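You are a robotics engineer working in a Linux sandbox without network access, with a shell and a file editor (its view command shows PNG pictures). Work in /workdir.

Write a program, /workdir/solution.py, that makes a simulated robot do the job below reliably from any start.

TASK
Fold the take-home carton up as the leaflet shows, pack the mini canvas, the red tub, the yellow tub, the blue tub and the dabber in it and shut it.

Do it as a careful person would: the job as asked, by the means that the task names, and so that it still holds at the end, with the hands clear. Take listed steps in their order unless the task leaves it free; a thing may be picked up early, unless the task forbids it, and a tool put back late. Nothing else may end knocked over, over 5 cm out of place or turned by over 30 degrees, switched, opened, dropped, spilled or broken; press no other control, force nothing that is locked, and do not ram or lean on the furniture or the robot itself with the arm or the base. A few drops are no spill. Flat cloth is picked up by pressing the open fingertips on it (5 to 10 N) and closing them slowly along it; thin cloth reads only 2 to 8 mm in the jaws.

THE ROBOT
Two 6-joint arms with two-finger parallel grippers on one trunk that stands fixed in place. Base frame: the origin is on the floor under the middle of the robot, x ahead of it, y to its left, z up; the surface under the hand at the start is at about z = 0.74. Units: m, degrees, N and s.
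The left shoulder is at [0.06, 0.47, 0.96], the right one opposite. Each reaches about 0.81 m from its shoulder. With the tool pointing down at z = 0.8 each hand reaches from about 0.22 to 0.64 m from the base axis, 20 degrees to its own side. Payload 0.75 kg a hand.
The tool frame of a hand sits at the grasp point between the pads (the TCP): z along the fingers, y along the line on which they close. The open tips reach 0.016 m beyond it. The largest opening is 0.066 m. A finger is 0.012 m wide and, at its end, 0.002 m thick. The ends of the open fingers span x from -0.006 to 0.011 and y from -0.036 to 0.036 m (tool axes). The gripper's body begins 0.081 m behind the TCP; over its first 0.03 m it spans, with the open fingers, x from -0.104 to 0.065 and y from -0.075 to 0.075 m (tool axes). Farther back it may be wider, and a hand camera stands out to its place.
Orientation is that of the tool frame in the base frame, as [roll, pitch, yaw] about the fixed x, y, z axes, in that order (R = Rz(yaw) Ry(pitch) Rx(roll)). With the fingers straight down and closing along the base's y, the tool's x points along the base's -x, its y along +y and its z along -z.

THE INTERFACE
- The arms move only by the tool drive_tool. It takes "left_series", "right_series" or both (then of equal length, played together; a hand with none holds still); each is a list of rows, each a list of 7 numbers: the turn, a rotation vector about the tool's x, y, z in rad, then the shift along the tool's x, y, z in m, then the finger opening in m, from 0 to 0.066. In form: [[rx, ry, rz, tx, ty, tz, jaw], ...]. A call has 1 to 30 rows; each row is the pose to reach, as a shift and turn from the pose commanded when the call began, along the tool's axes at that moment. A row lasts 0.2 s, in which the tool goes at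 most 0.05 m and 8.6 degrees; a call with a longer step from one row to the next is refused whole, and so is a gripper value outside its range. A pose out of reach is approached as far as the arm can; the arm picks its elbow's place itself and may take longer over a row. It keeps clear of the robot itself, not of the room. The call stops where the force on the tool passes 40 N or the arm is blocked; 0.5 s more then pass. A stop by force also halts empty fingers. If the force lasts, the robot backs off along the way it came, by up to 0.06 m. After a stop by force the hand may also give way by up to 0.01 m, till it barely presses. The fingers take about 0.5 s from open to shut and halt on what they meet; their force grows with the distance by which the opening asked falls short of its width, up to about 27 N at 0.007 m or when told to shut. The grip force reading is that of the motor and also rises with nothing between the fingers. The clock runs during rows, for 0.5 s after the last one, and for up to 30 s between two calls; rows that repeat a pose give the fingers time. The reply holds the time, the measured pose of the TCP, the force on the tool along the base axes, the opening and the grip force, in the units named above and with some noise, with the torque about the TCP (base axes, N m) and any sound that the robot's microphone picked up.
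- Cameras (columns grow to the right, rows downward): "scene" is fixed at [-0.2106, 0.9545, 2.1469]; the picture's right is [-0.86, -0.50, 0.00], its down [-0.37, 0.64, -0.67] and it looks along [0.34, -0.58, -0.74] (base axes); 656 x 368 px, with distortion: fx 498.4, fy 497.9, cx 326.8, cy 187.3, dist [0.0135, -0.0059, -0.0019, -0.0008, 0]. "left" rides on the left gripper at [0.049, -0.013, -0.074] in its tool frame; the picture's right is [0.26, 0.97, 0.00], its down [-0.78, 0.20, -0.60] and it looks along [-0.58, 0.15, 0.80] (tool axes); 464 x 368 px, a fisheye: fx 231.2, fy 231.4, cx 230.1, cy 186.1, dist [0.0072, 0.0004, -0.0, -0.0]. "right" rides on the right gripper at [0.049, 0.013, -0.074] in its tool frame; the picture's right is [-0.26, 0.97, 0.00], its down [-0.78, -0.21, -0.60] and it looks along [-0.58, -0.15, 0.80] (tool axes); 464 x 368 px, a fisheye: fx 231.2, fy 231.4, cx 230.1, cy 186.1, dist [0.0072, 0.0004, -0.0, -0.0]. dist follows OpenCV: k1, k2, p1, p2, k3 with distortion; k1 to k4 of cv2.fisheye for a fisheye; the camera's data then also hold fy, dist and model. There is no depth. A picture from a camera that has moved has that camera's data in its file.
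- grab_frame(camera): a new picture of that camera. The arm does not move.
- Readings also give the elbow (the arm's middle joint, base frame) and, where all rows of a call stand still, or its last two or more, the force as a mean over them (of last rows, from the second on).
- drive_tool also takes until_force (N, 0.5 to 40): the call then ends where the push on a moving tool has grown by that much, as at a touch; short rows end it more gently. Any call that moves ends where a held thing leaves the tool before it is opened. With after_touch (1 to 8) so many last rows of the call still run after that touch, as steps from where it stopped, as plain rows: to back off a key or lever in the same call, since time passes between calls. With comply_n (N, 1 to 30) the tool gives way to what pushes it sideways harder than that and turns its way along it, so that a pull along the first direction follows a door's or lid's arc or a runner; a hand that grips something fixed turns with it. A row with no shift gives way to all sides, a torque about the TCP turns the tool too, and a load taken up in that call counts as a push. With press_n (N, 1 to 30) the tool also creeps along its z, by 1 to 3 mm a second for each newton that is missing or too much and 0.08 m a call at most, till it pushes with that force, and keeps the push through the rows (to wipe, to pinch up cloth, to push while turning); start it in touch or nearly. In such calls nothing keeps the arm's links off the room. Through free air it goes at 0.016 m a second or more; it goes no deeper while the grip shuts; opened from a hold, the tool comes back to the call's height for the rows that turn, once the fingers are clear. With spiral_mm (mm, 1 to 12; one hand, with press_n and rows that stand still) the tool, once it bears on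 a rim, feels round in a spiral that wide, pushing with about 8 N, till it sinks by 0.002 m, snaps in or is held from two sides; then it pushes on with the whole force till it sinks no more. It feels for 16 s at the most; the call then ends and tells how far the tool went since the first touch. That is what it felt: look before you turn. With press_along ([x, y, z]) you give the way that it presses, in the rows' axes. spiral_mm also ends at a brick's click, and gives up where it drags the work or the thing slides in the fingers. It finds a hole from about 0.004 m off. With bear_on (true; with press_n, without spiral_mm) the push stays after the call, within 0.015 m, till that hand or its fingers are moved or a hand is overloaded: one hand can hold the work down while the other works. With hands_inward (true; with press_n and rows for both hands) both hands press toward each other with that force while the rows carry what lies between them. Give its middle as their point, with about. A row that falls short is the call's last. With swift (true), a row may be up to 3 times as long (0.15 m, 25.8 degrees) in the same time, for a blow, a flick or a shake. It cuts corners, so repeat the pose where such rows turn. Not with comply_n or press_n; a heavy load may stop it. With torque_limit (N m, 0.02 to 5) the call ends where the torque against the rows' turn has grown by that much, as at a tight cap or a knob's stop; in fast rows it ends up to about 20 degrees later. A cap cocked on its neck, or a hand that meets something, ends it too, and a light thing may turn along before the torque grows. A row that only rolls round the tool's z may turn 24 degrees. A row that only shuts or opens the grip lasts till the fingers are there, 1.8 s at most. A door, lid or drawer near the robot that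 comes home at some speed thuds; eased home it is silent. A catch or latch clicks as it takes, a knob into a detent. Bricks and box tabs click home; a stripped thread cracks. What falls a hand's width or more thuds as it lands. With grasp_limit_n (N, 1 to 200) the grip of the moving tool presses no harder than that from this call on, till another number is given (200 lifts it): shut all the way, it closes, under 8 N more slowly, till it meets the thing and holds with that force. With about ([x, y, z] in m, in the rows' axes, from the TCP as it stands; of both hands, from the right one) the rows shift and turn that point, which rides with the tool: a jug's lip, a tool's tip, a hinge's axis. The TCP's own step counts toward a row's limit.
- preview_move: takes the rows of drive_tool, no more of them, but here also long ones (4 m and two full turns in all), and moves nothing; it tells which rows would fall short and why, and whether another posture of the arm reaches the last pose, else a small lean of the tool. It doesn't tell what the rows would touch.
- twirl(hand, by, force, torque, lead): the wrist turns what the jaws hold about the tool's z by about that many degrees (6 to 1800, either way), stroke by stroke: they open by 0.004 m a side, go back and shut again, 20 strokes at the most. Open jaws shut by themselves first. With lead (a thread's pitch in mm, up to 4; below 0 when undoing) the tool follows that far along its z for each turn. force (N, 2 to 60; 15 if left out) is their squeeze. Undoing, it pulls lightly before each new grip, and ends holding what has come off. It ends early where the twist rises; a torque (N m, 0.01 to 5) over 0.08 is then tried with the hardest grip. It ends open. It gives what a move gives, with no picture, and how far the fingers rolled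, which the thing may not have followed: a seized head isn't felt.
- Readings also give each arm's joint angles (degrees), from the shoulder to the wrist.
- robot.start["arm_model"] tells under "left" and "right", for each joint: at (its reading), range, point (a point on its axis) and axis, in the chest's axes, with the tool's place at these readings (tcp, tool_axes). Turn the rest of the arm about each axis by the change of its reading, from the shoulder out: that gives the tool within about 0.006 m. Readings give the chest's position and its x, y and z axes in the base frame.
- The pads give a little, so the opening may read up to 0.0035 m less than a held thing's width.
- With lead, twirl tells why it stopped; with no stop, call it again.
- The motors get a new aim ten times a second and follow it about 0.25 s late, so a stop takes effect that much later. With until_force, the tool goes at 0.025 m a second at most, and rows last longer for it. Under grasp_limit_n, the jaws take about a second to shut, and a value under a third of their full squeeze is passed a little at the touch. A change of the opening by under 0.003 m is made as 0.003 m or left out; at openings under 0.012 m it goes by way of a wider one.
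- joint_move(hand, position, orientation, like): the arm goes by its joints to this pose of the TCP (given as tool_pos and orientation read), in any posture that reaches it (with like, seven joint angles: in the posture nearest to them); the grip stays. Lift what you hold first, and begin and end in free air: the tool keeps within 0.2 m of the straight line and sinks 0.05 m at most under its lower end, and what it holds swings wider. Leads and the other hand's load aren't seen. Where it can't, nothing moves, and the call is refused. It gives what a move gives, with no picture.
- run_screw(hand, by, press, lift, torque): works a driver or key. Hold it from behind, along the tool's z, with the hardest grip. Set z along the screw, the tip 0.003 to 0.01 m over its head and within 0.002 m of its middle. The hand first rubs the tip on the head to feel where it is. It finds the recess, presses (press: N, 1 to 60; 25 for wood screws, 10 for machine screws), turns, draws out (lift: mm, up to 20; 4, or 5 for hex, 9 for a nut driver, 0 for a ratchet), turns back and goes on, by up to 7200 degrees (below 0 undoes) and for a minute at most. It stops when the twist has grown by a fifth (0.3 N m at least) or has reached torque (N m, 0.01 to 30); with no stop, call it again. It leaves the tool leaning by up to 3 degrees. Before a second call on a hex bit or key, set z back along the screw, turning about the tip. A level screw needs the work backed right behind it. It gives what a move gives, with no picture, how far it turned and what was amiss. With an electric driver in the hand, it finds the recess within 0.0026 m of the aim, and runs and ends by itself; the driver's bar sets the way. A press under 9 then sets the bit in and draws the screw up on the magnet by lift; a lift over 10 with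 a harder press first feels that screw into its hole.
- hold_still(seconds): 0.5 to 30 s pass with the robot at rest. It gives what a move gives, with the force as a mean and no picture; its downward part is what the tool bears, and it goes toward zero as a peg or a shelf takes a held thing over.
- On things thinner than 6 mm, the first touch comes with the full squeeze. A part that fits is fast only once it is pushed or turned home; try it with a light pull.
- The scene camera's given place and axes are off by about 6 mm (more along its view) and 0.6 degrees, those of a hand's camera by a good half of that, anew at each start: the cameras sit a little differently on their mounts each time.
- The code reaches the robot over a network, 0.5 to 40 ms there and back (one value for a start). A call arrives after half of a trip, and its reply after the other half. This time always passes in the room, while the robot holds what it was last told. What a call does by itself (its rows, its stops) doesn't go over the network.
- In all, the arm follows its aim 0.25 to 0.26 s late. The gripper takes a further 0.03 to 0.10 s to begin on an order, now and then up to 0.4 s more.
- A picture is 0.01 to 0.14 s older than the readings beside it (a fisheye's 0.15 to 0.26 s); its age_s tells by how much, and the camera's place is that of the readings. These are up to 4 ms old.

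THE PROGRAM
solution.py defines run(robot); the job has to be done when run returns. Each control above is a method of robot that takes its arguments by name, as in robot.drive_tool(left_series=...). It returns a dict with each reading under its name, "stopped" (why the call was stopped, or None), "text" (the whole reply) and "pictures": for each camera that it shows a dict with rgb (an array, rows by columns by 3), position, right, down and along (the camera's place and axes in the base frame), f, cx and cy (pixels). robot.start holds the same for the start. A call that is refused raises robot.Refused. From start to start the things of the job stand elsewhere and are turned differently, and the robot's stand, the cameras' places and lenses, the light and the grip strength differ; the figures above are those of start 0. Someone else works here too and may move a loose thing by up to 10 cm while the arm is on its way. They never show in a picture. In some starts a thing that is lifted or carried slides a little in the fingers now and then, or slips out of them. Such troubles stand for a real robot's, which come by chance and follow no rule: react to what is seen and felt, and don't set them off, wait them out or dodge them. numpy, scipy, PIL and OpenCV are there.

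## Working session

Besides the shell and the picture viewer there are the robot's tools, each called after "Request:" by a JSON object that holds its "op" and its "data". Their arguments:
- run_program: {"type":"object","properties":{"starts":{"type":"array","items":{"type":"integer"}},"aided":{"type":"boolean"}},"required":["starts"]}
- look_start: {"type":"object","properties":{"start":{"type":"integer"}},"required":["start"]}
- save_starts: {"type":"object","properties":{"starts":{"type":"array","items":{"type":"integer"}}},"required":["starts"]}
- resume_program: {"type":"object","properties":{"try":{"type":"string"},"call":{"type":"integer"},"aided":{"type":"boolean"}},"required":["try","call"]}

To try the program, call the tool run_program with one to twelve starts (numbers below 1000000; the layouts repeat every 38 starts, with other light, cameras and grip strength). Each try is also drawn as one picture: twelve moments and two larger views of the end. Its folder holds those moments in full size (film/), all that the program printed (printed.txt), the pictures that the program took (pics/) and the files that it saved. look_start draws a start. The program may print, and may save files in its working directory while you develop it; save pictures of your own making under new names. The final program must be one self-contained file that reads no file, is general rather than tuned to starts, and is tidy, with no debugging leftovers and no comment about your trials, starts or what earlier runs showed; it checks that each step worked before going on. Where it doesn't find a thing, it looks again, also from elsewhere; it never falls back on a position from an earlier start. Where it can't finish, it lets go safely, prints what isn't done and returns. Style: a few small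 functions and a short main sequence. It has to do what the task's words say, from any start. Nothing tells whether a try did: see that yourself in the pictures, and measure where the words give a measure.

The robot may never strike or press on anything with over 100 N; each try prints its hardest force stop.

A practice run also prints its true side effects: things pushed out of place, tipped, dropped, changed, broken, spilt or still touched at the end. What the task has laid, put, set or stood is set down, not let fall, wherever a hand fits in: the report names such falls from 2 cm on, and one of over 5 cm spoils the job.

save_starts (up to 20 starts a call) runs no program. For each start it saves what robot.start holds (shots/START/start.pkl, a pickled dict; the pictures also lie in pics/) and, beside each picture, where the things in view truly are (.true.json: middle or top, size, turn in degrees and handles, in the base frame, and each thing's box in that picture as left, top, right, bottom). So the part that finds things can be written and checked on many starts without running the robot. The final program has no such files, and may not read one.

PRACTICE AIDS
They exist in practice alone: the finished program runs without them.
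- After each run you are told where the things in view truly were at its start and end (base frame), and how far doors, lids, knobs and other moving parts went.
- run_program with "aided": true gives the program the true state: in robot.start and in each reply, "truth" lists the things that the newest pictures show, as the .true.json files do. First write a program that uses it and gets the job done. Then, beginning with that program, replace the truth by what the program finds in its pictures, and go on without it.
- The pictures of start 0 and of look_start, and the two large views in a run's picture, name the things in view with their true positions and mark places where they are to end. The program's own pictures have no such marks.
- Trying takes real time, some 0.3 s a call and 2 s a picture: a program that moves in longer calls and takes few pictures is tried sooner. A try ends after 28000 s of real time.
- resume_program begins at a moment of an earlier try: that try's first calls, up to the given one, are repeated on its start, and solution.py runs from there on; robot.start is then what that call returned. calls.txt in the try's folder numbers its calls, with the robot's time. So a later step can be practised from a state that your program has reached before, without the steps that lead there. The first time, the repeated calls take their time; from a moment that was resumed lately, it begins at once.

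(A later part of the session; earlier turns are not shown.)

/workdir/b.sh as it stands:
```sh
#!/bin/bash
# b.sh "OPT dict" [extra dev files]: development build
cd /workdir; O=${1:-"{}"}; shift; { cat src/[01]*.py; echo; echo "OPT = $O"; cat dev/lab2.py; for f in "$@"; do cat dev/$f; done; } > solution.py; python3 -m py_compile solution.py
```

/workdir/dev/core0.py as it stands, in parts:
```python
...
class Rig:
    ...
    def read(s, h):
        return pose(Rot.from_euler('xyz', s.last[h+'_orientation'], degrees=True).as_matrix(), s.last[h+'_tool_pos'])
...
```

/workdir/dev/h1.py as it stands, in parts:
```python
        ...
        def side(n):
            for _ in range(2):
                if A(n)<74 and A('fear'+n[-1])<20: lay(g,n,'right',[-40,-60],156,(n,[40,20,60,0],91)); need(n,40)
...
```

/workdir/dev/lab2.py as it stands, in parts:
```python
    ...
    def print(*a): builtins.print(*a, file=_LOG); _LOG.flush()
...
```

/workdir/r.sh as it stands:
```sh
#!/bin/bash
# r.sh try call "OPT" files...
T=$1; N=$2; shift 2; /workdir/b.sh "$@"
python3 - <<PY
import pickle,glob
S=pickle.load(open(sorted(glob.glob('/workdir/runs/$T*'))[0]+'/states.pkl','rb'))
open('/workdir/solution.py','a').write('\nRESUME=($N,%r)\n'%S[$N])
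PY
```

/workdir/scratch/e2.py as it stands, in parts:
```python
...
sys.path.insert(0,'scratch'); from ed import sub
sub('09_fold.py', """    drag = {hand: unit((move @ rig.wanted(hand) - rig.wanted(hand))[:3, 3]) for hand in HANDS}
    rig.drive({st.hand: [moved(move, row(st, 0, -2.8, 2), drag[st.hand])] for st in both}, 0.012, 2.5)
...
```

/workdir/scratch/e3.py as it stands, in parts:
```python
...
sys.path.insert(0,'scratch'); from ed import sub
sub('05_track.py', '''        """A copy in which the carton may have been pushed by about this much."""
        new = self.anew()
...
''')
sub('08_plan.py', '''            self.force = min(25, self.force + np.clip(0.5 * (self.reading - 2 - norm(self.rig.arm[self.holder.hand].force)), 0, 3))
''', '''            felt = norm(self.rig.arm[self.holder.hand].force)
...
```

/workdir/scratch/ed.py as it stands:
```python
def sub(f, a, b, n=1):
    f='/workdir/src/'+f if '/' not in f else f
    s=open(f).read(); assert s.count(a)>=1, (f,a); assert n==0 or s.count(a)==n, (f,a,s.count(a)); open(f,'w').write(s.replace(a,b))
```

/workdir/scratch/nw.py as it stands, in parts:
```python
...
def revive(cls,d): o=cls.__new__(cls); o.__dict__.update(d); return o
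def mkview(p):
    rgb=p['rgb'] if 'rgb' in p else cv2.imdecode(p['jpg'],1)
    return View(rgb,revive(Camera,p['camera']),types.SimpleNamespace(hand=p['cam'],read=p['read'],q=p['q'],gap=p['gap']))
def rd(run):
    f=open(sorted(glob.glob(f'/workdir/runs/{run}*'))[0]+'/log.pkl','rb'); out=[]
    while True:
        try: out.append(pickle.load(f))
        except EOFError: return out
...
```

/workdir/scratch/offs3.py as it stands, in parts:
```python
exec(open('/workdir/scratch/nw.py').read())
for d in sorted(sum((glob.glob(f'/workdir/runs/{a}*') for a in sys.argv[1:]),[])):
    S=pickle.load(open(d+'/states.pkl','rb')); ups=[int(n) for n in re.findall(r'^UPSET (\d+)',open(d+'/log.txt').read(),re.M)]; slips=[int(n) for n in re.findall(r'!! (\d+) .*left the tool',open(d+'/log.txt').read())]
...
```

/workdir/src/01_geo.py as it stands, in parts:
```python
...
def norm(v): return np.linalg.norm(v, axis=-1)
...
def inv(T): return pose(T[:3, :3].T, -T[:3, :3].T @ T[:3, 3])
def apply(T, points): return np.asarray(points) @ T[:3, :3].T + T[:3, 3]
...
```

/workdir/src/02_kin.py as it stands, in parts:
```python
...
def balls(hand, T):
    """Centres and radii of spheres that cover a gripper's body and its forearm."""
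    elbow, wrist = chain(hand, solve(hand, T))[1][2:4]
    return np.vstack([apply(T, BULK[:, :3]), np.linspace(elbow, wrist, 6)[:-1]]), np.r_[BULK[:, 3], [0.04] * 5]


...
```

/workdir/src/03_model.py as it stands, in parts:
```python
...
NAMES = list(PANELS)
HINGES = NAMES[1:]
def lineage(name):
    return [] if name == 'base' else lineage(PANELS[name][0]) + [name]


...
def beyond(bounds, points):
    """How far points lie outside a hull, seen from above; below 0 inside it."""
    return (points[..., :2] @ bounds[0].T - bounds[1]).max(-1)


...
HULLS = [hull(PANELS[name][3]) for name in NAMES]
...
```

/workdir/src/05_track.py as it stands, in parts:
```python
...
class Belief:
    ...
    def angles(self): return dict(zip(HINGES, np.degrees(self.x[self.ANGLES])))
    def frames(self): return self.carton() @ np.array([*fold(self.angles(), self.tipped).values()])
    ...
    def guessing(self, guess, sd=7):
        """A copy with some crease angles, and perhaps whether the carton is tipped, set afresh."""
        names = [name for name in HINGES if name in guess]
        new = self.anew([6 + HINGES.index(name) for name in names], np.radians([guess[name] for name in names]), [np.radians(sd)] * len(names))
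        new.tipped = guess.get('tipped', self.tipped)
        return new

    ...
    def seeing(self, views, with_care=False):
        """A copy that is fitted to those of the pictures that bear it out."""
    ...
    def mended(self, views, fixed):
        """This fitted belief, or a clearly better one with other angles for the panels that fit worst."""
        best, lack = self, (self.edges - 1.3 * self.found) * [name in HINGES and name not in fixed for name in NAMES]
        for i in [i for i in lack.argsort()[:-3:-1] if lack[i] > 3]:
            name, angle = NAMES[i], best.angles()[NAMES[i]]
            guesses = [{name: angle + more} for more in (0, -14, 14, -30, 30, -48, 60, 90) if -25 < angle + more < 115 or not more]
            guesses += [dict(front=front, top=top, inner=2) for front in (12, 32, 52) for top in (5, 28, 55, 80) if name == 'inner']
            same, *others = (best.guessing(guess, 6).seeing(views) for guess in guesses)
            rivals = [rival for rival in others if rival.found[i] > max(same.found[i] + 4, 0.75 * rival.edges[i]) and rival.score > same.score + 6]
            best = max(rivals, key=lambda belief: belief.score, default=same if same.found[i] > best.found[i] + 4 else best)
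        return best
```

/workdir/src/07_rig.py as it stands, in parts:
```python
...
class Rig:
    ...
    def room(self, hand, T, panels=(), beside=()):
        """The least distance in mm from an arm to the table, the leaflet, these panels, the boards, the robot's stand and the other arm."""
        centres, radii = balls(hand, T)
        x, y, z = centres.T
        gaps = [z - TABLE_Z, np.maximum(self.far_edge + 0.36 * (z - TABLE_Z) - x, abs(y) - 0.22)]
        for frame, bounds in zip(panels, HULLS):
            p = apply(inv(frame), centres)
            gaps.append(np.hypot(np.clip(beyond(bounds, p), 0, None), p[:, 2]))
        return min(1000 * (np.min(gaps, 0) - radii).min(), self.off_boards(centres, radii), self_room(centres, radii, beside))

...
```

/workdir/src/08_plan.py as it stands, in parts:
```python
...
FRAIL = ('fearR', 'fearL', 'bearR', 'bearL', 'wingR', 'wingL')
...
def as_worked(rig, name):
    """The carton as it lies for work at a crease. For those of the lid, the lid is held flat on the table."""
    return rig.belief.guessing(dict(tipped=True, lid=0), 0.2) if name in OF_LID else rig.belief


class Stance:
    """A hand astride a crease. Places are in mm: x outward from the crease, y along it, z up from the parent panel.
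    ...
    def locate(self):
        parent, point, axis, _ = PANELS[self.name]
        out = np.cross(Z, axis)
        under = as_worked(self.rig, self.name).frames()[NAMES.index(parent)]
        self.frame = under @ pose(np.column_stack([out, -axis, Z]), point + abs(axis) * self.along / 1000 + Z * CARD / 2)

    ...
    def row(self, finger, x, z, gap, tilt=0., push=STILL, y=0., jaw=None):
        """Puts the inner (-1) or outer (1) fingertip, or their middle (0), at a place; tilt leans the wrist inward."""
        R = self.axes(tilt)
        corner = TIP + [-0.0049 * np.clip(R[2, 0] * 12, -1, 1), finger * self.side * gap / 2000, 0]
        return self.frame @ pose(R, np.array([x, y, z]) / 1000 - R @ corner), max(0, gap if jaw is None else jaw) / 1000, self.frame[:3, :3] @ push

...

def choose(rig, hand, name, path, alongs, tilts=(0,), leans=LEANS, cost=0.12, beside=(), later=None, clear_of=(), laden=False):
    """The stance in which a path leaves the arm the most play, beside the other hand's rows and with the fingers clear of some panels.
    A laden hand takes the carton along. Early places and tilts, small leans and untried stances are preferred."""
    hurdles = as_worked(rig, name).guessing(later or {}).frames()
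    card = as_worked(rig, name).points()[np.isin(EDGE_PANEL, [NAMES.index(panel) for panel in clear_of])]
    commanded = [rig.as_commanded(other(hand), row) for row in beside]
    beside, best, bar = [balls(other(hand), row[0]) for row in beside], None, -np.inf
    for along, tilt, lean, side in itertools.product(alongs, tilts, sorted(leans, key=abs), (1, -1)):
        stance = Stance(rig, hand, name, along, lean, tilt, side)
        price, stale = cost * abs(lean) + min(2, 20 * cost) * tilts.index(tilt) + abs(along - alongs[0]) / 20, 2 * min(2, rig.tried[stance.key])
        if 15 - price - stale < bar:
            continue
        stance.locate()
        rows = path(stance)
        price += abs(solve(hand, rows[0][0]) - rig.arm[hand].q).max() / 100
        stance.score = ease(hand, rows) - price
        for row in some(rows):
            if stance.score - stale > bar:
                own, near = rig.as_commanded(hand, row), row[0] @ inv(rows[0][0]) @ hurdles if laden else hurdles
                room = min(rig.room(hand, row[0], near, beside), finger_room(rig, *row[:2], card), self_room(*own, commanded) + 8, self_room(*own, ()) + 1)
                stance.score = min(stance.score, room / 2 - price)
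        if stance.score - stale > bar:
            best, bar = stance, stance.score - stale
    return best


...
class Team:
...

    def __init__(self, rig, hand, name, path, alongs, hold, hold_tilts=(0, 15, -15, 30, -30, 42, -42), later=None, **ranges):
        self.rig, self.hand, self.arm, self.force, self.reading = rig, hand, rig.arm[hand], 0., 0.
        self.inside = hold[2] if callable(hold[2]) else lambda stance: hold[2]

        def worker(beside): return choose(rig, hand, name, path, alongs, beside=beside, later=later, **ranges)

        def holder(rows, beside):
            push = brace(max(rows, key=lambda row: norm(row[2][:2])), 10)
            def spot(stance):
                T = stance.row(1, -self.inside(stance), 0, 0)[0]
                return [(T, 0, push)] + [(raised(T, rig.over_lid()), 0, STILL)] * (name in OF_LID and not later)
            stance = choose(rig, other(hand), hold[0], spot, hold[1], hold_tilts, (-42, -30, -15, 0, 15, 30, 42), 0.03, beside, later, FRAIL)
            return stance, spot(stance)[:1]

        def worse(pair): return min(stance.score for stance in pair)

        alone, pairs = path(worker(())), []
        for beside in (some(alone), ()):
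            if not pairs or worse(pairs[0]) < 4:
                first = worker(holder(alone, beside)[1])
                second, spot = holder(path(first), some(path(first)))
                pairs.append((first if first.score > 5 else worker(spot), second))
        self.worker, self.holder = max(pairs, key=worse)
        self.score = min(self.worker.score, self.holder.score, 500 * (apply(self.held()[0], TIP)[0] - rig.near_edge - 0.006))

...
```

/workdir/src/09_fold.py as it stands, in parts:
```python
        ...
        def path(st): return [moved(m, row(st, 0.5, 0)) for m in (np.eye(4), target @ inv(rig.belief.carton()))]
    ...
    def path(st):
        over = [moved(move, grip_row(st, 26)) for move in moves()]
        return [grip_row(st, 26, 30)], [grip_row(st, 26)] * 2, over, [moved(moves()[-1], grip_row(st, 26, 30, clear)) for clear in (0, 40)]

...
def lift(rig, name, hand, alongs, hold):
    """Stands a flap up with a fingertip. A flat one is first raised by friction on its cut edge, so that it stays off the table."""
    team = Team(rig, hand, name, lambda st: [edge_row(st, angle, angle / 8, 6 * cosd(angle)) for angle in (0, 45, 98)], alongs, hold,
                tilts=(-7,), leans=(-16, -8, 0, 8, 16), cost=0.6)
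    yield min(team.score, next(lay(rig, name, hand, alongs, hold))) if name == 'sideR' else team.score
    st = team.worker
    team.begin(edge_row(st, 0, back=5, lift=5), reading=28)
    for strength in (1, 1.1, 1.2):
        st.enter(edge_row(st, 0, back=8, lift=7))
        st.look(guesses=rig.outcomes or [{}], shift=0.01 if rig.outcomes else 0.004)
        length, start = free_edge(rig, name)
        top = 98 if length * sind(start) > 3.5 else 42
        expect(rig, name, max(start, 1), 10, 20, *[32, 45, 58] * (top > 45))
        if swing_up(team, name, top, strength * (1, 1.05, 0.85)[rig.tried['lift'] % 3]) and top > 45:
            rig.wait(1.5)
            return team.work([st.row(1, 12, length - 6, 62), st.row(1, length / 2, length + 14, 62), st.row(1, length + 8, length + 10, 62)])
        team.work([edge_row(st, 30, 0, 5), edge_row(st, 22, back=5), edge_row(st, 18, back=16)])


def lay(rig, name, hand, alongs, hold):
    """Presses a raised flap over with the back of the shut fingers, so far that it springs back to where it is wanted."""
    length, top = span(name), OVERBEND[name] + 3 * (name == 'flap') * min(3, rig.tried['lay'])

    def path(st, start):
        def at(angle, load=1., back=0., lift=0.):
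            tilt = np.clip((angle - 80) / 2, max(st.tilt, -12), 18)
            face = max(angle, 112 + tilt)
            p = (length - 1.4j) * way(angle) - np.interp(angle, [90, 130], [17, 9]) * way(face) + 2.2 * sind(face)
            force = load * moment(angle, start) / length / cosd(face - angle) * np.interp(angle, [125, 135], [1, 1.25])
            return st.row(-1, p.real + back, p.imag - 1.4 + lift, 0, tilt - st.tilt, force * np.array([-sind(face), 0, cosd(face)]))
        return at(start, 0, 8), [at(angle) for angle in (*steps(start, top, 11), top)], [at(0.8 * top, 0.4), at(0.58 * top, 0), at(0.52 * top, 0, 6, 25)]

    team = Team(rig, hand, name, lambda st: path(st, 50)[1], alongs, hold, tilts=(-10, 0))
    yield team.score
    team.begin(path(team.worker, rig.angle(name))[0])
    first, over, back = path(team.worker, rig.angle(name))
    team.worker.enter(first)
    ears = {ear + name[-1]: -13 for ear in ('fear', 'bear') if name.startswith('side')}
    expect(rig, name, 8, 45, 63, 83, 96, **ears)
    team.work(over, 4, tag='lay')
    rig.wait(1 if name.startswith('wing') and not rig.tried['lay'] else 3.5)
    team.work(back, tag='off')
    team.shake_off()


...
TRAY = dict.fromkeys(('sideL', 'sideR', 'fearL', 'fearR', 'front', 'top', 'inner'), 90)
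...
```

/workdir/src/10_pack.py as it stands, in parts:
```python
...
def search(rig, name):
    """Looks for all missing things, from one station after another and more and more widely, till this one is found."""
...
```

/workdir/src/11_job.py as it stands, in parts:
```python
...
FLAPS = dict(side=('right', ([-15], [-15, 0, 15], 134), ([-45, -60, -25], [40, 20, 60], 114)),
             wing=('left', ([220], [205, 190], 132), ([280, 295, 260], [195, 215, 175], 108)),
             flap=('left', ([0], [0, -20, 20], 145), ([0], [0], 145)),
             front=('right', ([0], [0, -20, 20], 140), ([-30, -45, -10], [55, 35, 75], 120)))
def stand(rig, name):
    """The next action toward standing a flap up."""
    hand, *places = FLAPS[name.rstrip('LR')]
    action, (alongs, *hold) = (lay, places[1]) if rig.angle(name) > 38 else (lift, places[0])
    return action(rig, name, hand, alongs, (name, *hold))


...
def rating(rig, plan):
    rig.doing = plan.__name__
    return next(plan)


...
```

View /workdir/scratch/a.png

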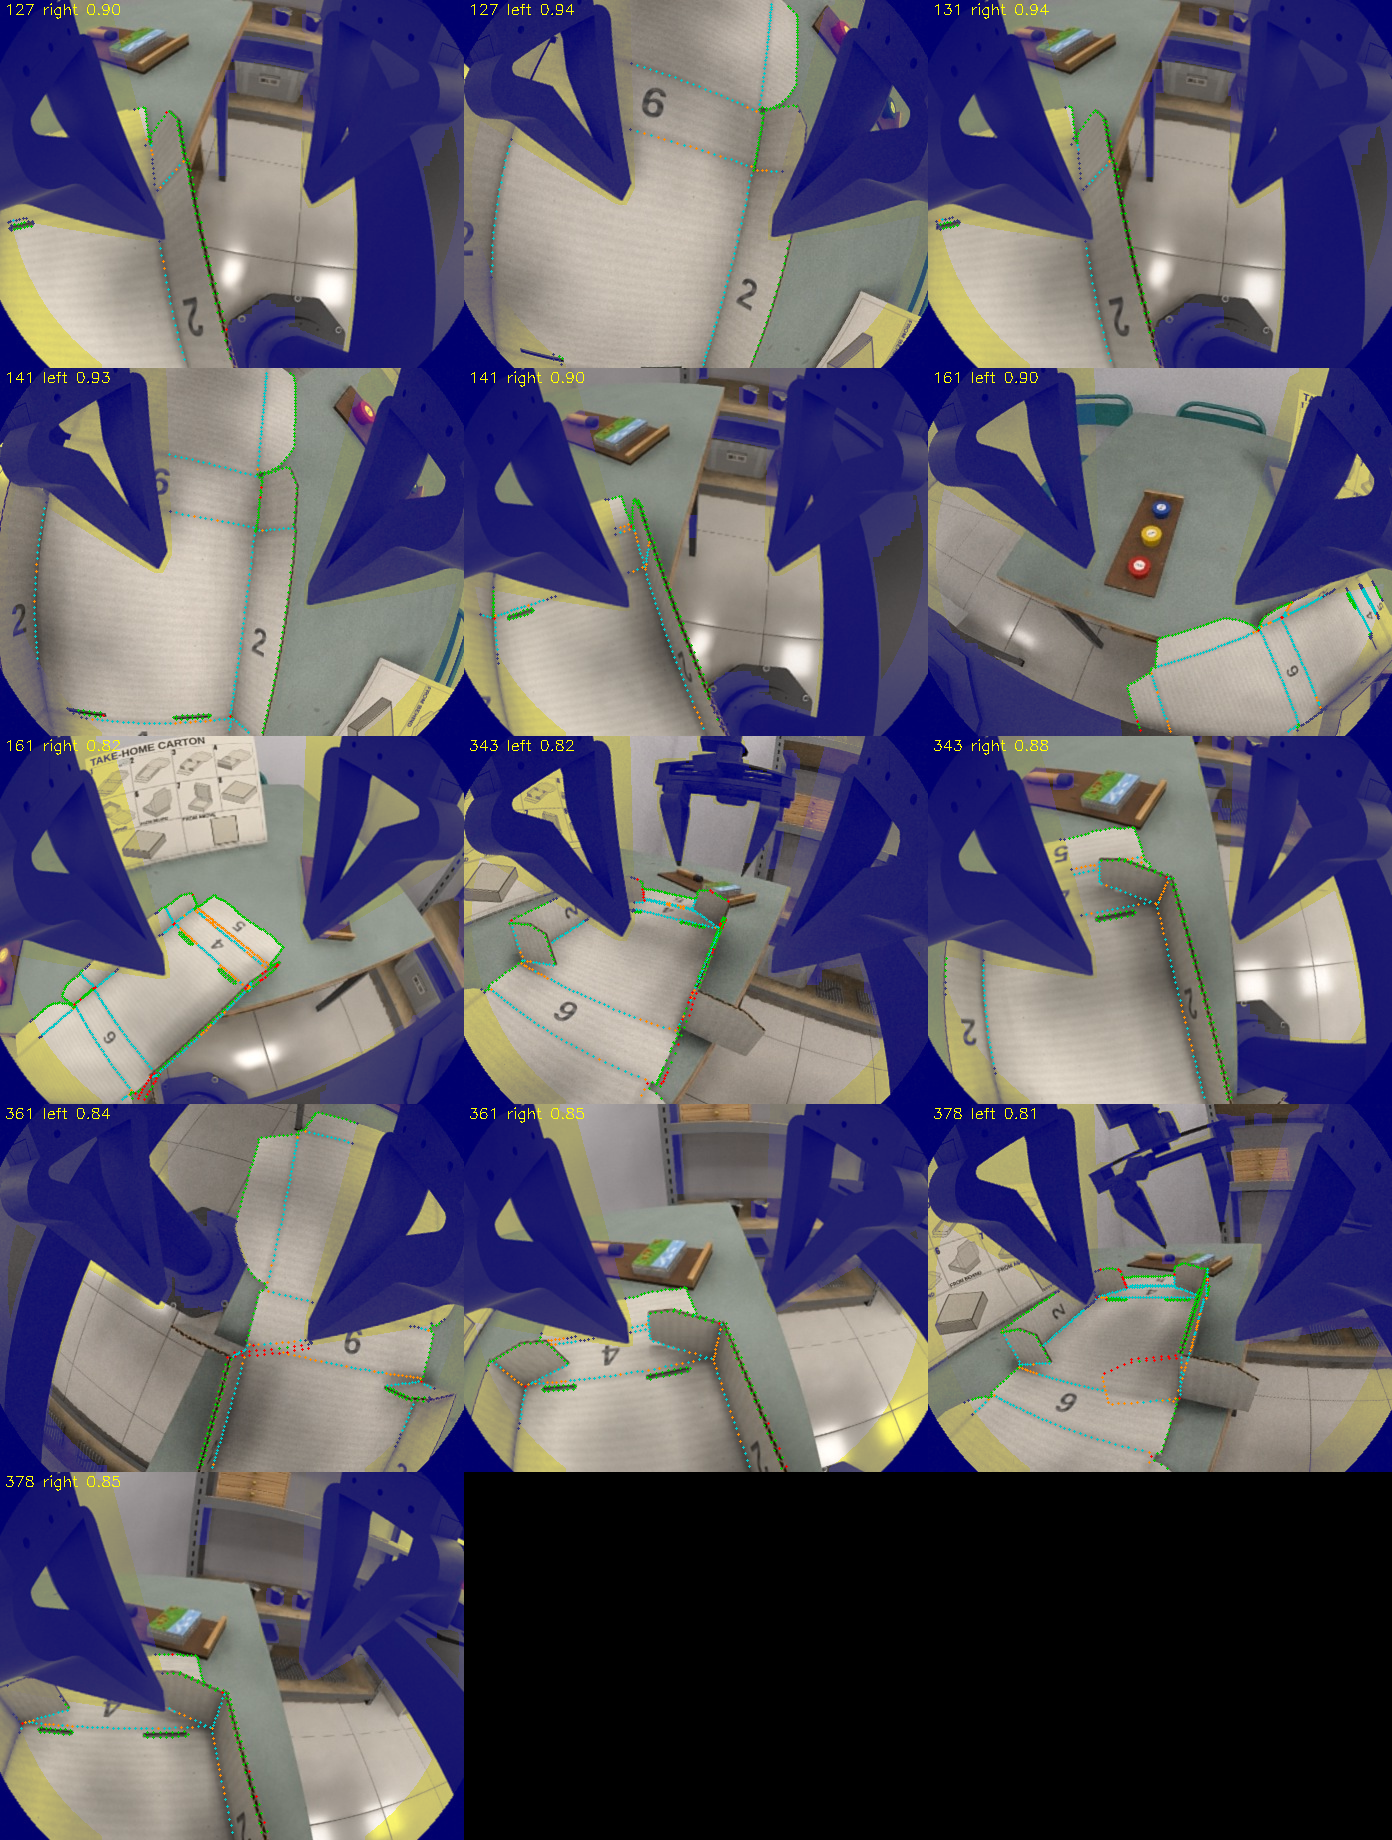

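```bash
cd /workdir; cat > scratch/sweep.py <<'EOF'
exec(open('/workdir/scratch/nw.py').read())
import re
def load(run,n):
    d=pickle.loads(pickle.load(open(glob.glob(f'/workdir/runs/{run}*')[0]+'/states.pkl','rb'))[n]); g=revive(Rig,d)
    g.arm={h:revive(Arm,dict(a,load=None)) for h,a in d['arm'].items()}; g.belief=revive(Belief,{**d['belief'],'views':None}); g.bars={}; g.on_lid=None
    return g
if __name__=='__main__':
  for r in sorted(glob.glob('/workdir/runs/07[25]_start*')):
    L=open(r+'/log.txt').read().split('== mark ')
    for s in L[1:]:
        m=re.search(r'ACT (side[LR]|wing[LR]|front|flap) (lay|lift) ',s)
        if not m or m[2]!='lay': continue
        st=re.findall(r'(\w+) ([lr]) along (\S+) lean (\S+) tilt (\S+) side (\S+) score',s)
        n=int(s.split()[0]); g=load(os.path.basename(r),n); name=m[1]
        hand='l' if FLAPS[name.rstrip('LR')][0]=='right' else 'r'
        h=[x for x in st if x[1]==hand][0]
        S=Stance(g,{'l':'left','r':'right'}[hand],name,*map(float,h[2:5]),int(h[5])); S.locate()
        T=S.row(1,-FLAPS[name.rstrip('LR')][2][2],0,0)[0]
        def rm(a):
            c,rad=balls(S.hand,T); F=as_worked(g,name).guessing({name:a}).frames(); out=[]
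            for nm,frame,b in zip(NAMES,F,HULLS):
                if name in lineage(nm):
                    p=apply(inv(frame),c); out.append(1000*(np.hypot(np.clip(beyond(b,p),0,None),p[:,2])-rad).min())
            return min(out)
        F=re.findall(r'F\[\s*(\S+)\s+(\S+)\s+(\S+?)\]',s); f=max([norm(np.array(x,float)) for x in F] or [0])
        if name.startswith('side') or min(rm(a) for a in (90,110,130,145))<8: print(os.path.basename(r),n,name,h[2:],[round(rm(a)) for a in (50,90,110,130,145)],round(f),'UPSET'*('UPSET' in s))
EOF
python3 scratch/sweep.py
```

```text
072_start228 56 sideR ('60', '-30', '0', '-1') [84, 53, 42, 41, 46] 15 
072_start228 111 sideL ('40', '42', '0', '1') [76, 45, 33, 29, 34] 19 
072_start229 67 sideR ('60', '-30', '0', '-1') [84, 53, 42, 41, 46] 14 
072_start229 123 sideL ('60', '30', '0', '1') [84, 53, 42, 41, 46] 18 
072_start230 55 sideR ('40', '-30', '30', '1') [136, 110, 97, 91, 87] 16 
072_start230 127 sideL ('60', '30', '0', '1') [85, 53, 42, 41, 46] 19 
072_start230 144 sideL ('60', '30', '0', '1') [86, 53, 42, 41, 44] 20 
072_start231 54 sideR ('60', '-30', '15', '-1') [112, 81, 69, 65, 67] 15 
072_start231 118 sideL ('40', '42', '0', '1') [76, 45, 33, 29, 34] 19 
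072_start232 44 sideR ('60', '-42', '15', '1') [105, 75, 62, 57, 59] 13 
072_start232 110 sideL ('60', '42', '0', '1') [75, 46, 33, 29, 34] 17 
072_start233 72 sideR ('40', '-30', '15', '1') [115, 83, 72, 68, 71] 15 
072_start233 138 sideL ('40', '30', '0', '1') [84, 53, 42, 41, 46] 19 
072_start234 55 sideR ('60', '-15', '30', '1') [148, 118, 105, 99, 99] 13 
072_start234 117 sideL ('60', '42', '0', '1') [75, 46, 33, 29, 34] 18 
072_start236 53 sideR ('40', '-42', '0', '-1') [76, 45, 33, 29, 34] 13 
072_start236 118 sideL ('60', '30', '0', '1') [84, 53, 42, 41, 46] 21 
072_start237 56 sideR ('60', '-30', '0', '-1') [85, 53, 42, 41, 46] 16 
072_start237 109 sideL ('60', '30', '0', '1') [84, 53, 42, 41, 46] 20 
072_start238 56 sideR ('40', '-42', '0', '1') [79, 48, 36, 34, 38] 14 
072_start238 114 sideL ('60', '30', '0', '1') [84, 53, 42, 41, 46] 19 
072_start239 43 sideR ('60', '-30', '0', '-1') [84, 53, 42, 41, 46] 15 
072_start239 97 sideL ('40', '42', '0', '1') [75, 45, 33, 29, 34] 21 
075_start240 54 sideR ('60', '-30', '0', '-1') [84, 53, 42, 41, 46] 16 
075_start240 110 sideL ('60', '30', '0', '1') [84, 53, 42, 41, 46] 23 
075_start241 54 sideR ('60', '-30', '0', '-1') [84, 53, 42, 41, 46] 15 
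075_start241 124 sideL ('60', '42', '0', '1') [75, 46, 33, 29, 34] 18 
075_start242 44 sideR ('60', '-30', '-15', '-1') [56, 24, 15, 17, 26] 14 
075_start242 108 sideL ('40', '42', '0', '1') [75, 45, 33, 29, 34] 18 
075_start243 63 sideR ('40', '-30', '30', '1') [136, 110, 97, 91, 87] 15 
075_start243 121 sideL ('40', '30', '0', '1') [84, 53, 42, 41, 46] 19 
075_start244 56 sideR ('60', '-42', '0', '1') [79, 48, 36, 34, 38] 17 
075_start244 124 sideL ('60', '30', '-30', '1') [28, -2, -12, -2, 10] 35 
075_start244 141 sideL ('40', '30', '0', '-1') [87, 54, 45, 44, 50] 21 UPSET
075_start245 85 sideR ('60', '-30', '15', '-1') [112, 81, 69, 65, 67] 14 
075_start245 149 sideL ('60', '42', '-15', '1') [49, 21, 9, 8, 15] 16 
075_start246 54 sideR ('60', '-30', '0', '-1') [84, 53, 42, 41, 46] 13 
075_start246 117 sideL ('60', '42', '0', '-1') [79, 48, 36, 34, 38] 20 
075_start247 55 sideR ('60', '-30', '0', '-1') [84, 53, 42, 41, 46] 15 
075_start247 112 sideL ('40', '42', '0', '1') [75, 45, 33, 29, 34] 17 
075_start248 63 sideR ('40', '-42', '0', '1') [79, 48, 36, 34, 38] 14 
075_start248 119 sideL ('40', '42', '0', '1') [75, 45, 33, 29, 34] 21 
075_start249 85 sideR ('40', '-42', '0', '1') [79, 48, 36, 34, 38] 15 
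075_start249 150 sideL ('60', '42', '0', '1') [74, 45, 33, 29, 34] 19 
075_start271 86 sideR ('60', '-42', '15', '1') [105, 75, 62, 57, 59] 14 
075_start271 142 sideL ('60', '42', '-15', '1') [49, 21, 9, 8, 15] 17 
075_start273 80 sideR ('60', '-42', '15', '1') [105, 75, 62, 57, 59] 14 
075_start273 145 sideL ('60', '42', '0', '1') [75, 46, 33, 29, 34] 20 
```

```bash
cd /workdir; python3 - <<'EOF'
import sys; sys.path.insert(0,'scratch')
from ed import sub
sub('07_rig.py', "for frame, bounds in zip(panels, HULLS):", "for frame, bounds in zip(panels, itertools.cycle(HULLS)):")
sub('08_plan.py', '''beside=(), later=None, clear_of=(), laden=False):
    """The stance in which a path leaves the arm the most play, beside the other hand's rows and with the fingers clear of some panels.
    A laden hand takes the carton along. Early places and tilts, small leans and untried stances are preferred."""
    hurdles = as_worked(rig, name).guessing(later or {}).frames()
''', '''beside=(), later=None, clear_of=(), sweep=(), laden=False):
    """The stance in which a path leaves the arm the most play, beside the other hand's rows, with the fingers clear of some panels
    and out of the way of the crease's flap as it sweeps through some angles. A laden hand takes the carton along.
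    Early places and tilts, small leans and untried stances are preferred."""
    hurdles = np.vstack([as_worked(rig, name).guessing(angles).frames() for angles in (later or {}, *({name: angle} for angle in sweep))])
''')
sub('08_plan.py', "later=None, **ranges):", "later=None, sweep=(), **ranges):")
sub('08_plan.py', "0.03, beside, later, FRAIL)", "0.03, beside, later, FRAIL, sweep)")
sub('09_fold.py', "tilts=(-7,), leans=(-16, -8, 0, 8, 16), cost=0.6)", "sweep=(95,), tilts=(-7,), leans=(-16, -8, 0, 8, 16), cost=0.6)")
sub('09_fold.py', "alongs, hold, tilts=(-10, 0))", "alongs, hold, sweep=(105, 130), tilts=(-10, 0))")
EOF
cat > scratch/resc.py <<'EOF'
exec(open('/workdir/scratch/sweep.py').read().split("if __name__")[0])
from multiprocessing import Pool
def one(r):
    out=[]
    for s in open(r+'/log.txt').read().split('== mark ')[1:]:
        m=re.search(r'ACT (side[LR]|wing[LR]|front|flap) (lay|lift) (\S+)',s)
        if not m: continue
        n=int(s.split()[0]); g=load(os.path.basename(r),n)
        v=rating(g,stand(g,m[1]))-g.tried['fell short']
        if abs(v-float(m[3]))>.3: out.append(f'{os.path.basename(r)} {n} {m[1]} {m[2]} {m[3]} -> {v:.1f}')
    return out
if __name__=='__main__':
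    with Pool(2) as p:
        for o in p.imap(one,sorted(glob.glob('/workdir/runs/075_start*'))): print(*o,sep='\n',end='\n'*bool(o))
EOF
time python3 scratch/resc.py
```

```text
075_start242 44 sideR lay 10.4 -> 7.5
075_start244 124 sideL lay 8.5 -> 8.1
075_start245 149 sideL lay 5.5 -> 4.3
075_start271 142 sideL lay 5.9 -> 3.6
real	0m58.427s
user	1m53.633s
sys	0m0.097s
```

```bash
cd /workdir; python3 - <<'EOF'
import sys; sys.path.insert(0,'scratch')
from ed import sub
sub('05_track.py', '''            guesses += [dict(front=front''', '''            guesses += [{name: bent_back} for bent_back in (-45, -65, -85) if 'ear' in name]
            guesses += [dict(front=front''')
EOF
cat > scratch/mendt.py <<'EOF'
exec(open('/workdir/scratch/nw.py').read())
from multiprocessing import Pool
def one(a):
    run,k=a; e=LOGS[run][k]
    vs=[mkview(p) for p in e['pics']]; bs=[revive(Belief,b) for b in e['beliefs']]
    best=max(bs,key=lambda b:b.seeing(vs).score).seeing(vs,True)
    if best.share<.5: return ''
    locked=TRAY if best.angles()['inner']>80 else {}
    new=best.mended(vs,locked); out=[]
    for n in HINGES:
        if 'ear' in n and n in e['truth']:
            t=e['truth'][n]['now']; a,b=best.angles()[n],new.angles()[n]; i=NAMES.index(n)
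            if abs(b-t)>15 or abs(a-b)>12: out.append(f'{n} {a:.0f}->{b:.0f} true {t:.0f} found {best.found[i]:.0f}/{best.edges[i]:.0f} -> {new.found[i]:.0f}/{new.edges[i]:.0f};')
    return f"{run} {e['n']} {e['doing']} "+' '.join(out) if out else ''
LOGS={os.path.basename(r):None for a in sys.argv[1:] for r in sorted(glob.glob(f'/workdir/runs/{a}*'))}
jobs=[]
for r in LOGS:
    ends={int(l.split()[1]) for l in open(f'/workdir/runs/{r}/log.txt') if l.startswith('  -> ')}
    LOGS[r]=[e for e in rd(r) if e['n'] in ends and len(e['pics'])==2 and e['tag']=='look' and e['n']<int(os.environ.get('N',9999))]
    jobs+=[(r,k) for k in range(len(LOGS[r]))]
print(len(jobs))
with Pool(2) as p:
    for o in p.imap(one,jobs):
        if o: print(o,flush=True)
EOF
time python3 scratch/mendt.py 075_start244
```

```text
40
075_start244 141 lay bearL -13->-13 true -55 found 0/0 -> 0/0;
075_start244 161 lay bearL -17->-17 true -54 found 2/15 -> 2/15;
075_start244 179 fold_ear bearL 2->2 true -54 found 0/0 -> 0/0;
075_start244 189 haul bearL 2->2 true -54 found 0/2 -> 0/2;
075_start244 207 fold_ear bearL 2->2 true -54 found 0/2 -> 0/2;
075_start244 243 fold_ear fearL 74->59 true 59 found 11/45 -> 35/44; bearL -0->-81 true -80 found 22/44 -> 34/37;
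075_start244 253 haul bearL 1->-79 true -80 found 2/9 -> 18/18;
075_start244 271 fold_ear bearL -3->-3 true -83 found 9/15 -> 9/15;
075_start244 289 fold_ear bearL 45->45 true -83 found 2/13 -> 2/13;
075_start244 308 fold_ear bearL -1->-1 true -84 found 8/17 -> 8/17;
075_start244 326 fold_ear bearL -2->-85 true -84 found 9/17 -> 24/32;
075_start244 343 fold_ear bearL -2->-85 true -84 found 10/17 -> 30/38;
075_start244 361 fold_ear bearL 70->70 true -84 found 5/21 -> 5/21;
075_start244 378 fold_ear bearL 67->-86 true -84 found 2/24 -> 26/34;
075_start244 388 haul bearL 85->85 true -84 found 0/0 -> 0/0;
075_start244 437 lift bearL 85->85 true -84 found 0/0 -> 0/0;
075_start244 494 roll_front bearL 85->85 true -83 found 0/0 -> 0/0;
075_start244 516 fold_back bearL 87->-84 true -83 found 4/23 -> 26/26;
075_start244 526 haul bearL 89->-82 true -83 found 4/21 -> 21/22;
075_start244 581 lift bearL 90->90 true -82 found 0/0 -> 0/0;
075_start244 591 haul bearL 92->-82 true -82 found 6/22 -> 24/27;
075_start244 620 lift bearL 92->92 true -82 found 0/0 -> 0/0;
075_start244 641 lay bearL 92->92 true -82 found 0/0 -> 0/0;
075_start244 680 lift bearL 92->92 true -82 found 0/0 -> 0/0;
075_start244 702 lay bearL 88->88 true -82 found 0/0 -> 0/0;
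075_start244 742 lift bearL 85->85 true -82 found 6/23 -> 6/23;
075_start244 761 lay bearL 86->86 true -82 found 5/20 -> 5/20;
075_start244 781 place bearL 86->86 true -82 found 8/27 -> 8/27;
075_start244 800 haul bearL 86->-83 true -82 found 4/22 -> 25/26;
075_start244 909 shut bearL 90->90 true -82 found 0/1 -> 0/1;
real	0m34.648s
user	1m7.480s
sys	0m0.200s
```

```bash
cd /workdir; cat > scratch/mendt2.py <<'EOF'
exec(open('/workdir/scratch/nw.py').read())
from multiprocessing import Pool
def one(a):
    run,k,step=a; e=LOGS[run][k]
    vs=[mkview(p) for p in e['pics']]; bs=[revive(Belief,b) for b in e['beliefs']]
    best=max(bs,key=lambda b:b.seeing(vs).score).seeing(vs,True)
    if best.share<.5: return ''
    locked=TRAY if best.angles()['inner']>80 else {}
    new=best.mended(vs,locked); out=[]
    for n in HINGES:
        if n in e['truth']:
            t=e['truth'][n]['now']; a,b=best.angles()[n],new.angles()[n]; i=NAMES.index(n)
            weak=n==step and e['doing'] in ('lift','lay','fold_ear') and (new.found[i]<.55*new.edges[i] or new.found[i]<8)
            if abs(b-t)>15 or abs(a-b)>12 or weak: out.append(f'{"WEAK "*weak}{n} {a:.0f}->{b:.0f} true {t:.0f} found {best.found[i]:.0f}/{best.edges[i]:.0f} -> {new.found[i]:.0f}/{new.edges[i]:.0f};')
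    return f"{run} {e['n']} {e['doing']} "+' '.join(out) if out else ''
LOGS={os.path.basename(r):None for a in sys.argv[1:] for r in sorted(glob.glob(f'/workdir/runs/{a}*')) if '244' not in r}
jobs=[]
for r in LOGS:
    ends={}
    for l in open(f'/workdir/runs/{r}/log.txt'):
        if l.startswith('== mark'): step=l.split()[3]
        if l.startswith('  -> '): ends[int(l.split()[1])]=step
    LOGS[r]=[e for e in rd(r) if e['n'] in ends and len(e['pics'])==2 and e['tag']=='look']
    jobs+=[(r,k,ends[e['n']]) for k,e in enumerate(LOGS[r])]
print(len(jobs))
with Pool(2) as p:
    for o in p.imap(one,jobs):
        if o: print(o,flush=True)
EOF
time python3 scratch/mendt2.py 075_start
```

```text
300
multiprocessing.pool.RemoteTraceback: 
"""
Traceback (most recent call last):
  File "/workdir/scratch/mendt2.py", line 14, in one
    if abs(b-t)>15 or abs(a-b)>12 or weak: out.append(f'{"WEAK "*weak}{n} {a:.0f}->{b:.0f} true {t:.0f} found {best.found[i]:.0f}/{best.edges[i]:.0f} -> {new.found[i]:.0f}/{new.edges[i]:.0f};')
                                                         ~~~~~~~^~~~~
TypeError: can't multiply sequence by non-int of type 'numpy.bool'
"""

The above exception was the direct cause of the following exception:

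Traceback (most recent call last):
  File "/workdir/scratch/mendt2.py", line 27, in <module>
    for o in p.imap(one,jobs):
             ~~~~~~^^^^^^^^^^
TypeError: can't multiply sequence by non-int of type 'numpy.bool'

real	0m13.481s
user	0m25.598s
sys	0m0.175s
```

```bash
cd /workdir; sed -i 's/"WEAK "\*weak/"WEAK "*int(weak)/' scratch/mendt2.py; time python3 scratch/mendt2.py 075_start
```

```text
300
075_start240 458 lift WEAK wingL 52->52 true 52 found 1/1 -> 1/1;
075_start240 478 lay WEAK wingL 95->95 true 96 found 0/2 -> 0/2;
075_start241 142 lay fearL -14->-1 true -0 found 10/23 -> 20/25;
075_start241 456 lift WEAK wingL 47->47 true 47 found 2/3 -> 2/3;
075_start241 670 shut flap 70->70 true 85 found 15/19 -> 15/19;
075_start242 502 lift WEAK wingL 46->46 true 45 found 2/6 -> 2/6;
075_start243 316 roll_front top 77->77 true 57 found 30/31 -> 30/31; inner 28->27 true 45 found 51/60 -> 51/59;
075_start243 534 lift WEAK wingL 49->49 true 49 found 4/6 -> 4/6;
075_start245 166 lay fearL -14->-0 true -1 found 9/20 -> 18/20;
075_start245 492 lift WEAK wingL 49->49 true 50 found 0/0 -> 0/0;
075_start245 719 shut flap 56->56 true 86 found 29/34 -> 29/34;
075_start246 134 lay fearL -14->-0 true -0 found 3/13 -> 27/30;
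075_start246 186 fold_ear WEAK bearR -8->-8 true 95 found 8/28 -> 8/28;
075_start246 462 lift WEAK wingL 49->49 true 50 found 1/1 -> 1/1;
075_start247 459 lift WEAK wingL 50->50 true 50 found 6/7 -> 6/7;
075_start247 686 shut flap 64->64 true 87 found 28/34 -> 28/34;
075_start248 119 lift fearR -12->-0 true -1 found 5/27 -> 21/23;
075_start248 497 lift WEAK wingL 47->47 true 46 found 0/0 -> 0/0;
075_start249 229 fold_ear bearR 71->97 true 97 found 3/22 -> 24/24;
075_start271 512 lift WEAK wingL 49->49 true 49 found 1/2 -> 1/2;
075_start271 743 shut flap 72->72 true 87 found 14/19 -> 14/19;
075_start273 502 lift WEAK wingL 50->50 true 50 found 6/6 -> 6/6;
real	3m25.259s
user	6m39.463s
sys	0m0.930s
```

```bash
cd /workdir; grep '^== mark' runs/075_start244/log.txt | head -22 | tr '\n' ' '; ./r.sh 075_start244 243 "dict(log=1,upto='front')"
```

```text
== mark 6 sideR == mark 18 sideR == mark 56 sideR == mark 77 sideL == mark 87 sideL == mark 124 sideL == mark 141 sideL == mark 161 fearR == mark 179 fearL == mark 189 fearL == mark 207 bearR == mark 226 bearL == mark 243 bearL == mark 253 bearL == mark 271 bearL == mark 289 bearL == mark 308 bearL == mark 326 bearL == mark 343 bearL == mark 361 bearL == mark 378 front == mark 388 front 
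```

Request:
{"op": "resume_program", "data": {"try": "075_start244", "call": 243, "aided": true}}

```text
start 244: the program ran to its end; ended at 482 s after 39 calls; force stops 1, the hardest at 40 N; side effects: none; picture: runs/076_start244/film.png
truly, at the start (base frame, m): take-home carton middle [0.495, -0.158, 0.741], turned 17.0 degrees; mini canvas middle [0.442, -0.446, 0.754], turned 69.0 degrees; take-home carton inside top [0.494, -0.156, 0.743], turned 17.0 degrees; red tub middle [0.41, 0.275, 0.756], turned -89.0 degrees; yellow tub middle [0.482, 0.277, 0.756], turned -49.0 degrees; blue tub middle [0.554, 0.279, 0.756], turned -9.0 degrees; dabber middle [0.548, -0.492, 0.754], turned 159.0 degrees; take-home carton left side middle [0.384, -0.191, 0.741], turned to 0.0 degrees (shut 90.0, open 0.0); take-home carton left front ear middle [0.42, -0.309, 0.741], turned to -0.0 degrees (shut 90.0, open 0.0); take-home carton front wall middle [0.53, -0.273, 0.741], turned to -0.0 degrees (shut 90.0, open 0.0); take-home carton wall top middle [0.538, -0.299, 0.741], turned to -0.0 degrees (shut 90.0, open 0.0); take-home carton left back ear middle [0.349, -0.076, 0.741], turned to 0.0 degrees (shut 90.0, open 0.0); take-home carton inner wall middle [0.546, -0.325, 0.741], turned to 0.0 degrees (shut 90.0, open 0.0); take-home carton left lid wing middle [0.324, 0.041, 0.741], turned to 0.0 degrees (shut 90.0, open 0.0); take-home carton lid flap middle [0.394, 0.174, 0.741], turned to 0.0 degrees (shut 90.0, open 0.0); take-home carton lid middle [0.426, 0.068, 0.741], turned to 0.0 degrees (shut 90.0, open 0.0)
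truly, at the end (base frame, m): take-home carton middle [0.457, -0.088, 0.742], turned 36.0 degrees; mini canvas middle [0.442, -0.446, 0.754], turned 69.0 degrees; take-home carton inside top [0.456, -0.087, 0.743], turned 36.0 degrees; yellow tub middle [0.481, 0.279, 0.756], turned -50.0 degrees; dabber middle [0.548, -0.492, 0.754], turned 159.0 degrees; take-home carton left front ear middle [0.461, -0.218, 0.77], turned to 58.8 degrees (shut 90.0, open 0.0); take-home carton left back ear middle [0.347, -0.056, 0.77], turned to 97.6 degrees (shut 90.0, open 0.0); take-home carton left side middle [0.378, -0.144, 0.765], turned to 78.5 degrees (shut 90.0, open 0.0); take-home carton front wall middle [0.527, -0.186, 0.742], turned to 0.1 degrees (shut 90.0, open 0.0); take-home carton back wall middle [0.386, 0.01, 0.742], turned to -0.0 degrees (shut 90.0, open 0.0); take-home carton wall top middle [0.543, -0.209, 0.742], turned to -0.0 degrees (shut 90.0, open 0.0); take-home carton left lid wing middle [0.231, 0.045, 0.741], turned to -0.0 degrees (shut 90.0, open 0.0); take-home carton right front ear middle [0.57, -0.13, 0.77], turned to 76.9 degrees (shut 90.0, open 0.0); take-home carton inner wall middle [0.559, -0.23, 0.742], turned to 0.0 degrees (shut 90.0, open 0.0); take-home carton lid middle [0.319, 0.104, 0.741], turned to 0.0 degrees (shut 90.0, open 0.0); take-home carton right back ear middle [0.461, 0.026, 0.77], turned to 96.7 degrees (shut 90.0, open 0.0)
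truly, parts that move: take-home carton left side turns from 90 (shut) to 0 (open) degrees: 0 at the start, -0.2 to 146.8 on the way, 78.5 at the end; take-home carton left front ear turns from 90 (shut) to 0 (open) degrees: -0 at the start, -27.9 to 134.2 on the way, 58.8 at the end; take-home carton front wall turns from 90 (shut) to 0 (open) degrees: -0 at the start, -0 to 0.2 on the way, 0.1 at the end; take-home carton wall top turns from 90 (shut) to 0 (open) degrees: -0 at the start, -0 to -0 on the way, -0 at the end; take-home carton left back ear turns from 90 (shut) to 0 (open) degrees: 0 at the start, -140 to 172 on the way, 97.6 at the end; take-home carton inner wall turns from 90 (shut) to 0 (open) degrees: 0 at the start, 0 to 0 on the way, 0 at the end; take-home carton left lid wing turns from 90 (shut) to 0 (open) degrees: 0 at the start, 0 to 0 on the way, -0 at the end; take-home carton lid flap turns from 90 (shut) to 0 (open) degrees: 0 at the start, 0 to 0 on the way, -0 at the end
```

```bash
cd /workdir; cut -c1-200 runs/076_start244/log.txt
```

```text
== mark 243 bearL
 here -4.1; (-1,-2,1) -11.8 (-2,-2,1) -16.2 (-1,-2,2) -16.2 (-1,-3,1) -11.8 (-2,-3,1) -16.2 (-1,-3,2) -17.5 (-1,-4,1) -14.3 (0,-3,1) -4.0 (0,-3,2) -12.3 (0,-4,1) -6.2 (0,-2,2) -8.2 (0,-2,1) -5.1 (1,-3
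MOVE haul [ 0.444 -0.15 ] 16
 stances sideL r along 20 lean 8 tilt 0 side 1 score 13.6;
 see 245 r 0.87 0.87x244 bearL+79
WRONG 245 {'bearL': 79}
 see 253 lr 0.92 0.89x47 0.92x301 bearL+80
WRONG 253 {'bearL': 80}
MENDED bearL 0 -79 -79.7
  -> 253 t=413 [ 0.446 -0.149] 16 bearL=-79(-80)  
== mark 253 bearL
 here -1.9; (-1,-1,2) -16.7 (-2,-1,2) -16.6 (-2,0,2) -16.6 (-2,0,3) -16.8 (-1,0,2) -18.2 (-1,0,3) -16.8 (-2,-1,3) -17.7 (-2,1,3) -16.6 (-2,1,2) -18.4 (-1,-1,3) -17.8 (-2,-1,1) -18.3 (-2,-2,2) -16.8 (-
MOVE haul [ 0.464 -0.09 ] 36
 stances sideL r along 20 lean 18 tilt 0 side 1 score 13.9;
 see 255 r 0.91 0.91x274 
 see 263 lr 0.93 0.88x66 0.93x355 
  -> 263 t=454 [ 0.461 -0.088] 36  
== mark 263 bearL
ACT bearL fold_ear 2.4
 stances sideL l along 93 lean 18 tilt 0 side -1 score 2.4; sideL r along -56 lean -15 tilt 0 side -1 score 8.3;
 see 266 lr 0.89 0.85x197 0.89x343 inner+4
 see 269 l 0.82 0.82x138 inner+4
 #271 enter | l [-145  75  8] e[2 2 -3] F[-3 -9 0] gap 12.2/0 | sideL=76 bearL=-71 | [0.457, -0.087, 0.741] 36.0 0
 #272 bearL /10 | l [-125 124  18] e[9 -3 3] F[-4 -13 -4] gap 12.2/0 | hold 24 | bearL=-6 | [0.457, -0.087, 0.741] 36.0 0
 #273 bearL /10 | l [-96 126 30] e[-1 0 1] F[1 12 2] gap 43.2/0 | hold 21 | sideL=79 bearL=54 | [0.457, -0.087, 0.741] 36.0 0
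 #274 bearL /11 | l [-87 68 30] e[-3 -1 -1] F[2 17 1] gap 35.2/0 | hold 24 | bearL=140 | [0.457, -0.087, 0.741] 36.0 0
 #275 pinch /11 | l [-95 55 24] e[1 -3 -0] F[2 9 3] gap 10.6/12 | hold 26 | bearL=172 | [0.458, -0.087, 0.741] 36.0 0
 #276 pinch /11 | l [-94 56 24] e[1 -2 -0] F[4 19 2] gap 10.6/16 | hold 26 | | [0.458, -0.087, 0.741] 36.0 0
 see 282 lr 0.89 0.87x231 0.89x385 inner+4
  -> 282 t=482 [ 0.46  -0.088] 35 bearL=97(98)  
== mark 282 end
```

```bash
cd /workdir; ./b.sh "dict(log=1,until=2600)"; rm -rf old/src_077; cp -r src old/src_077
```

```text
(no output)
```

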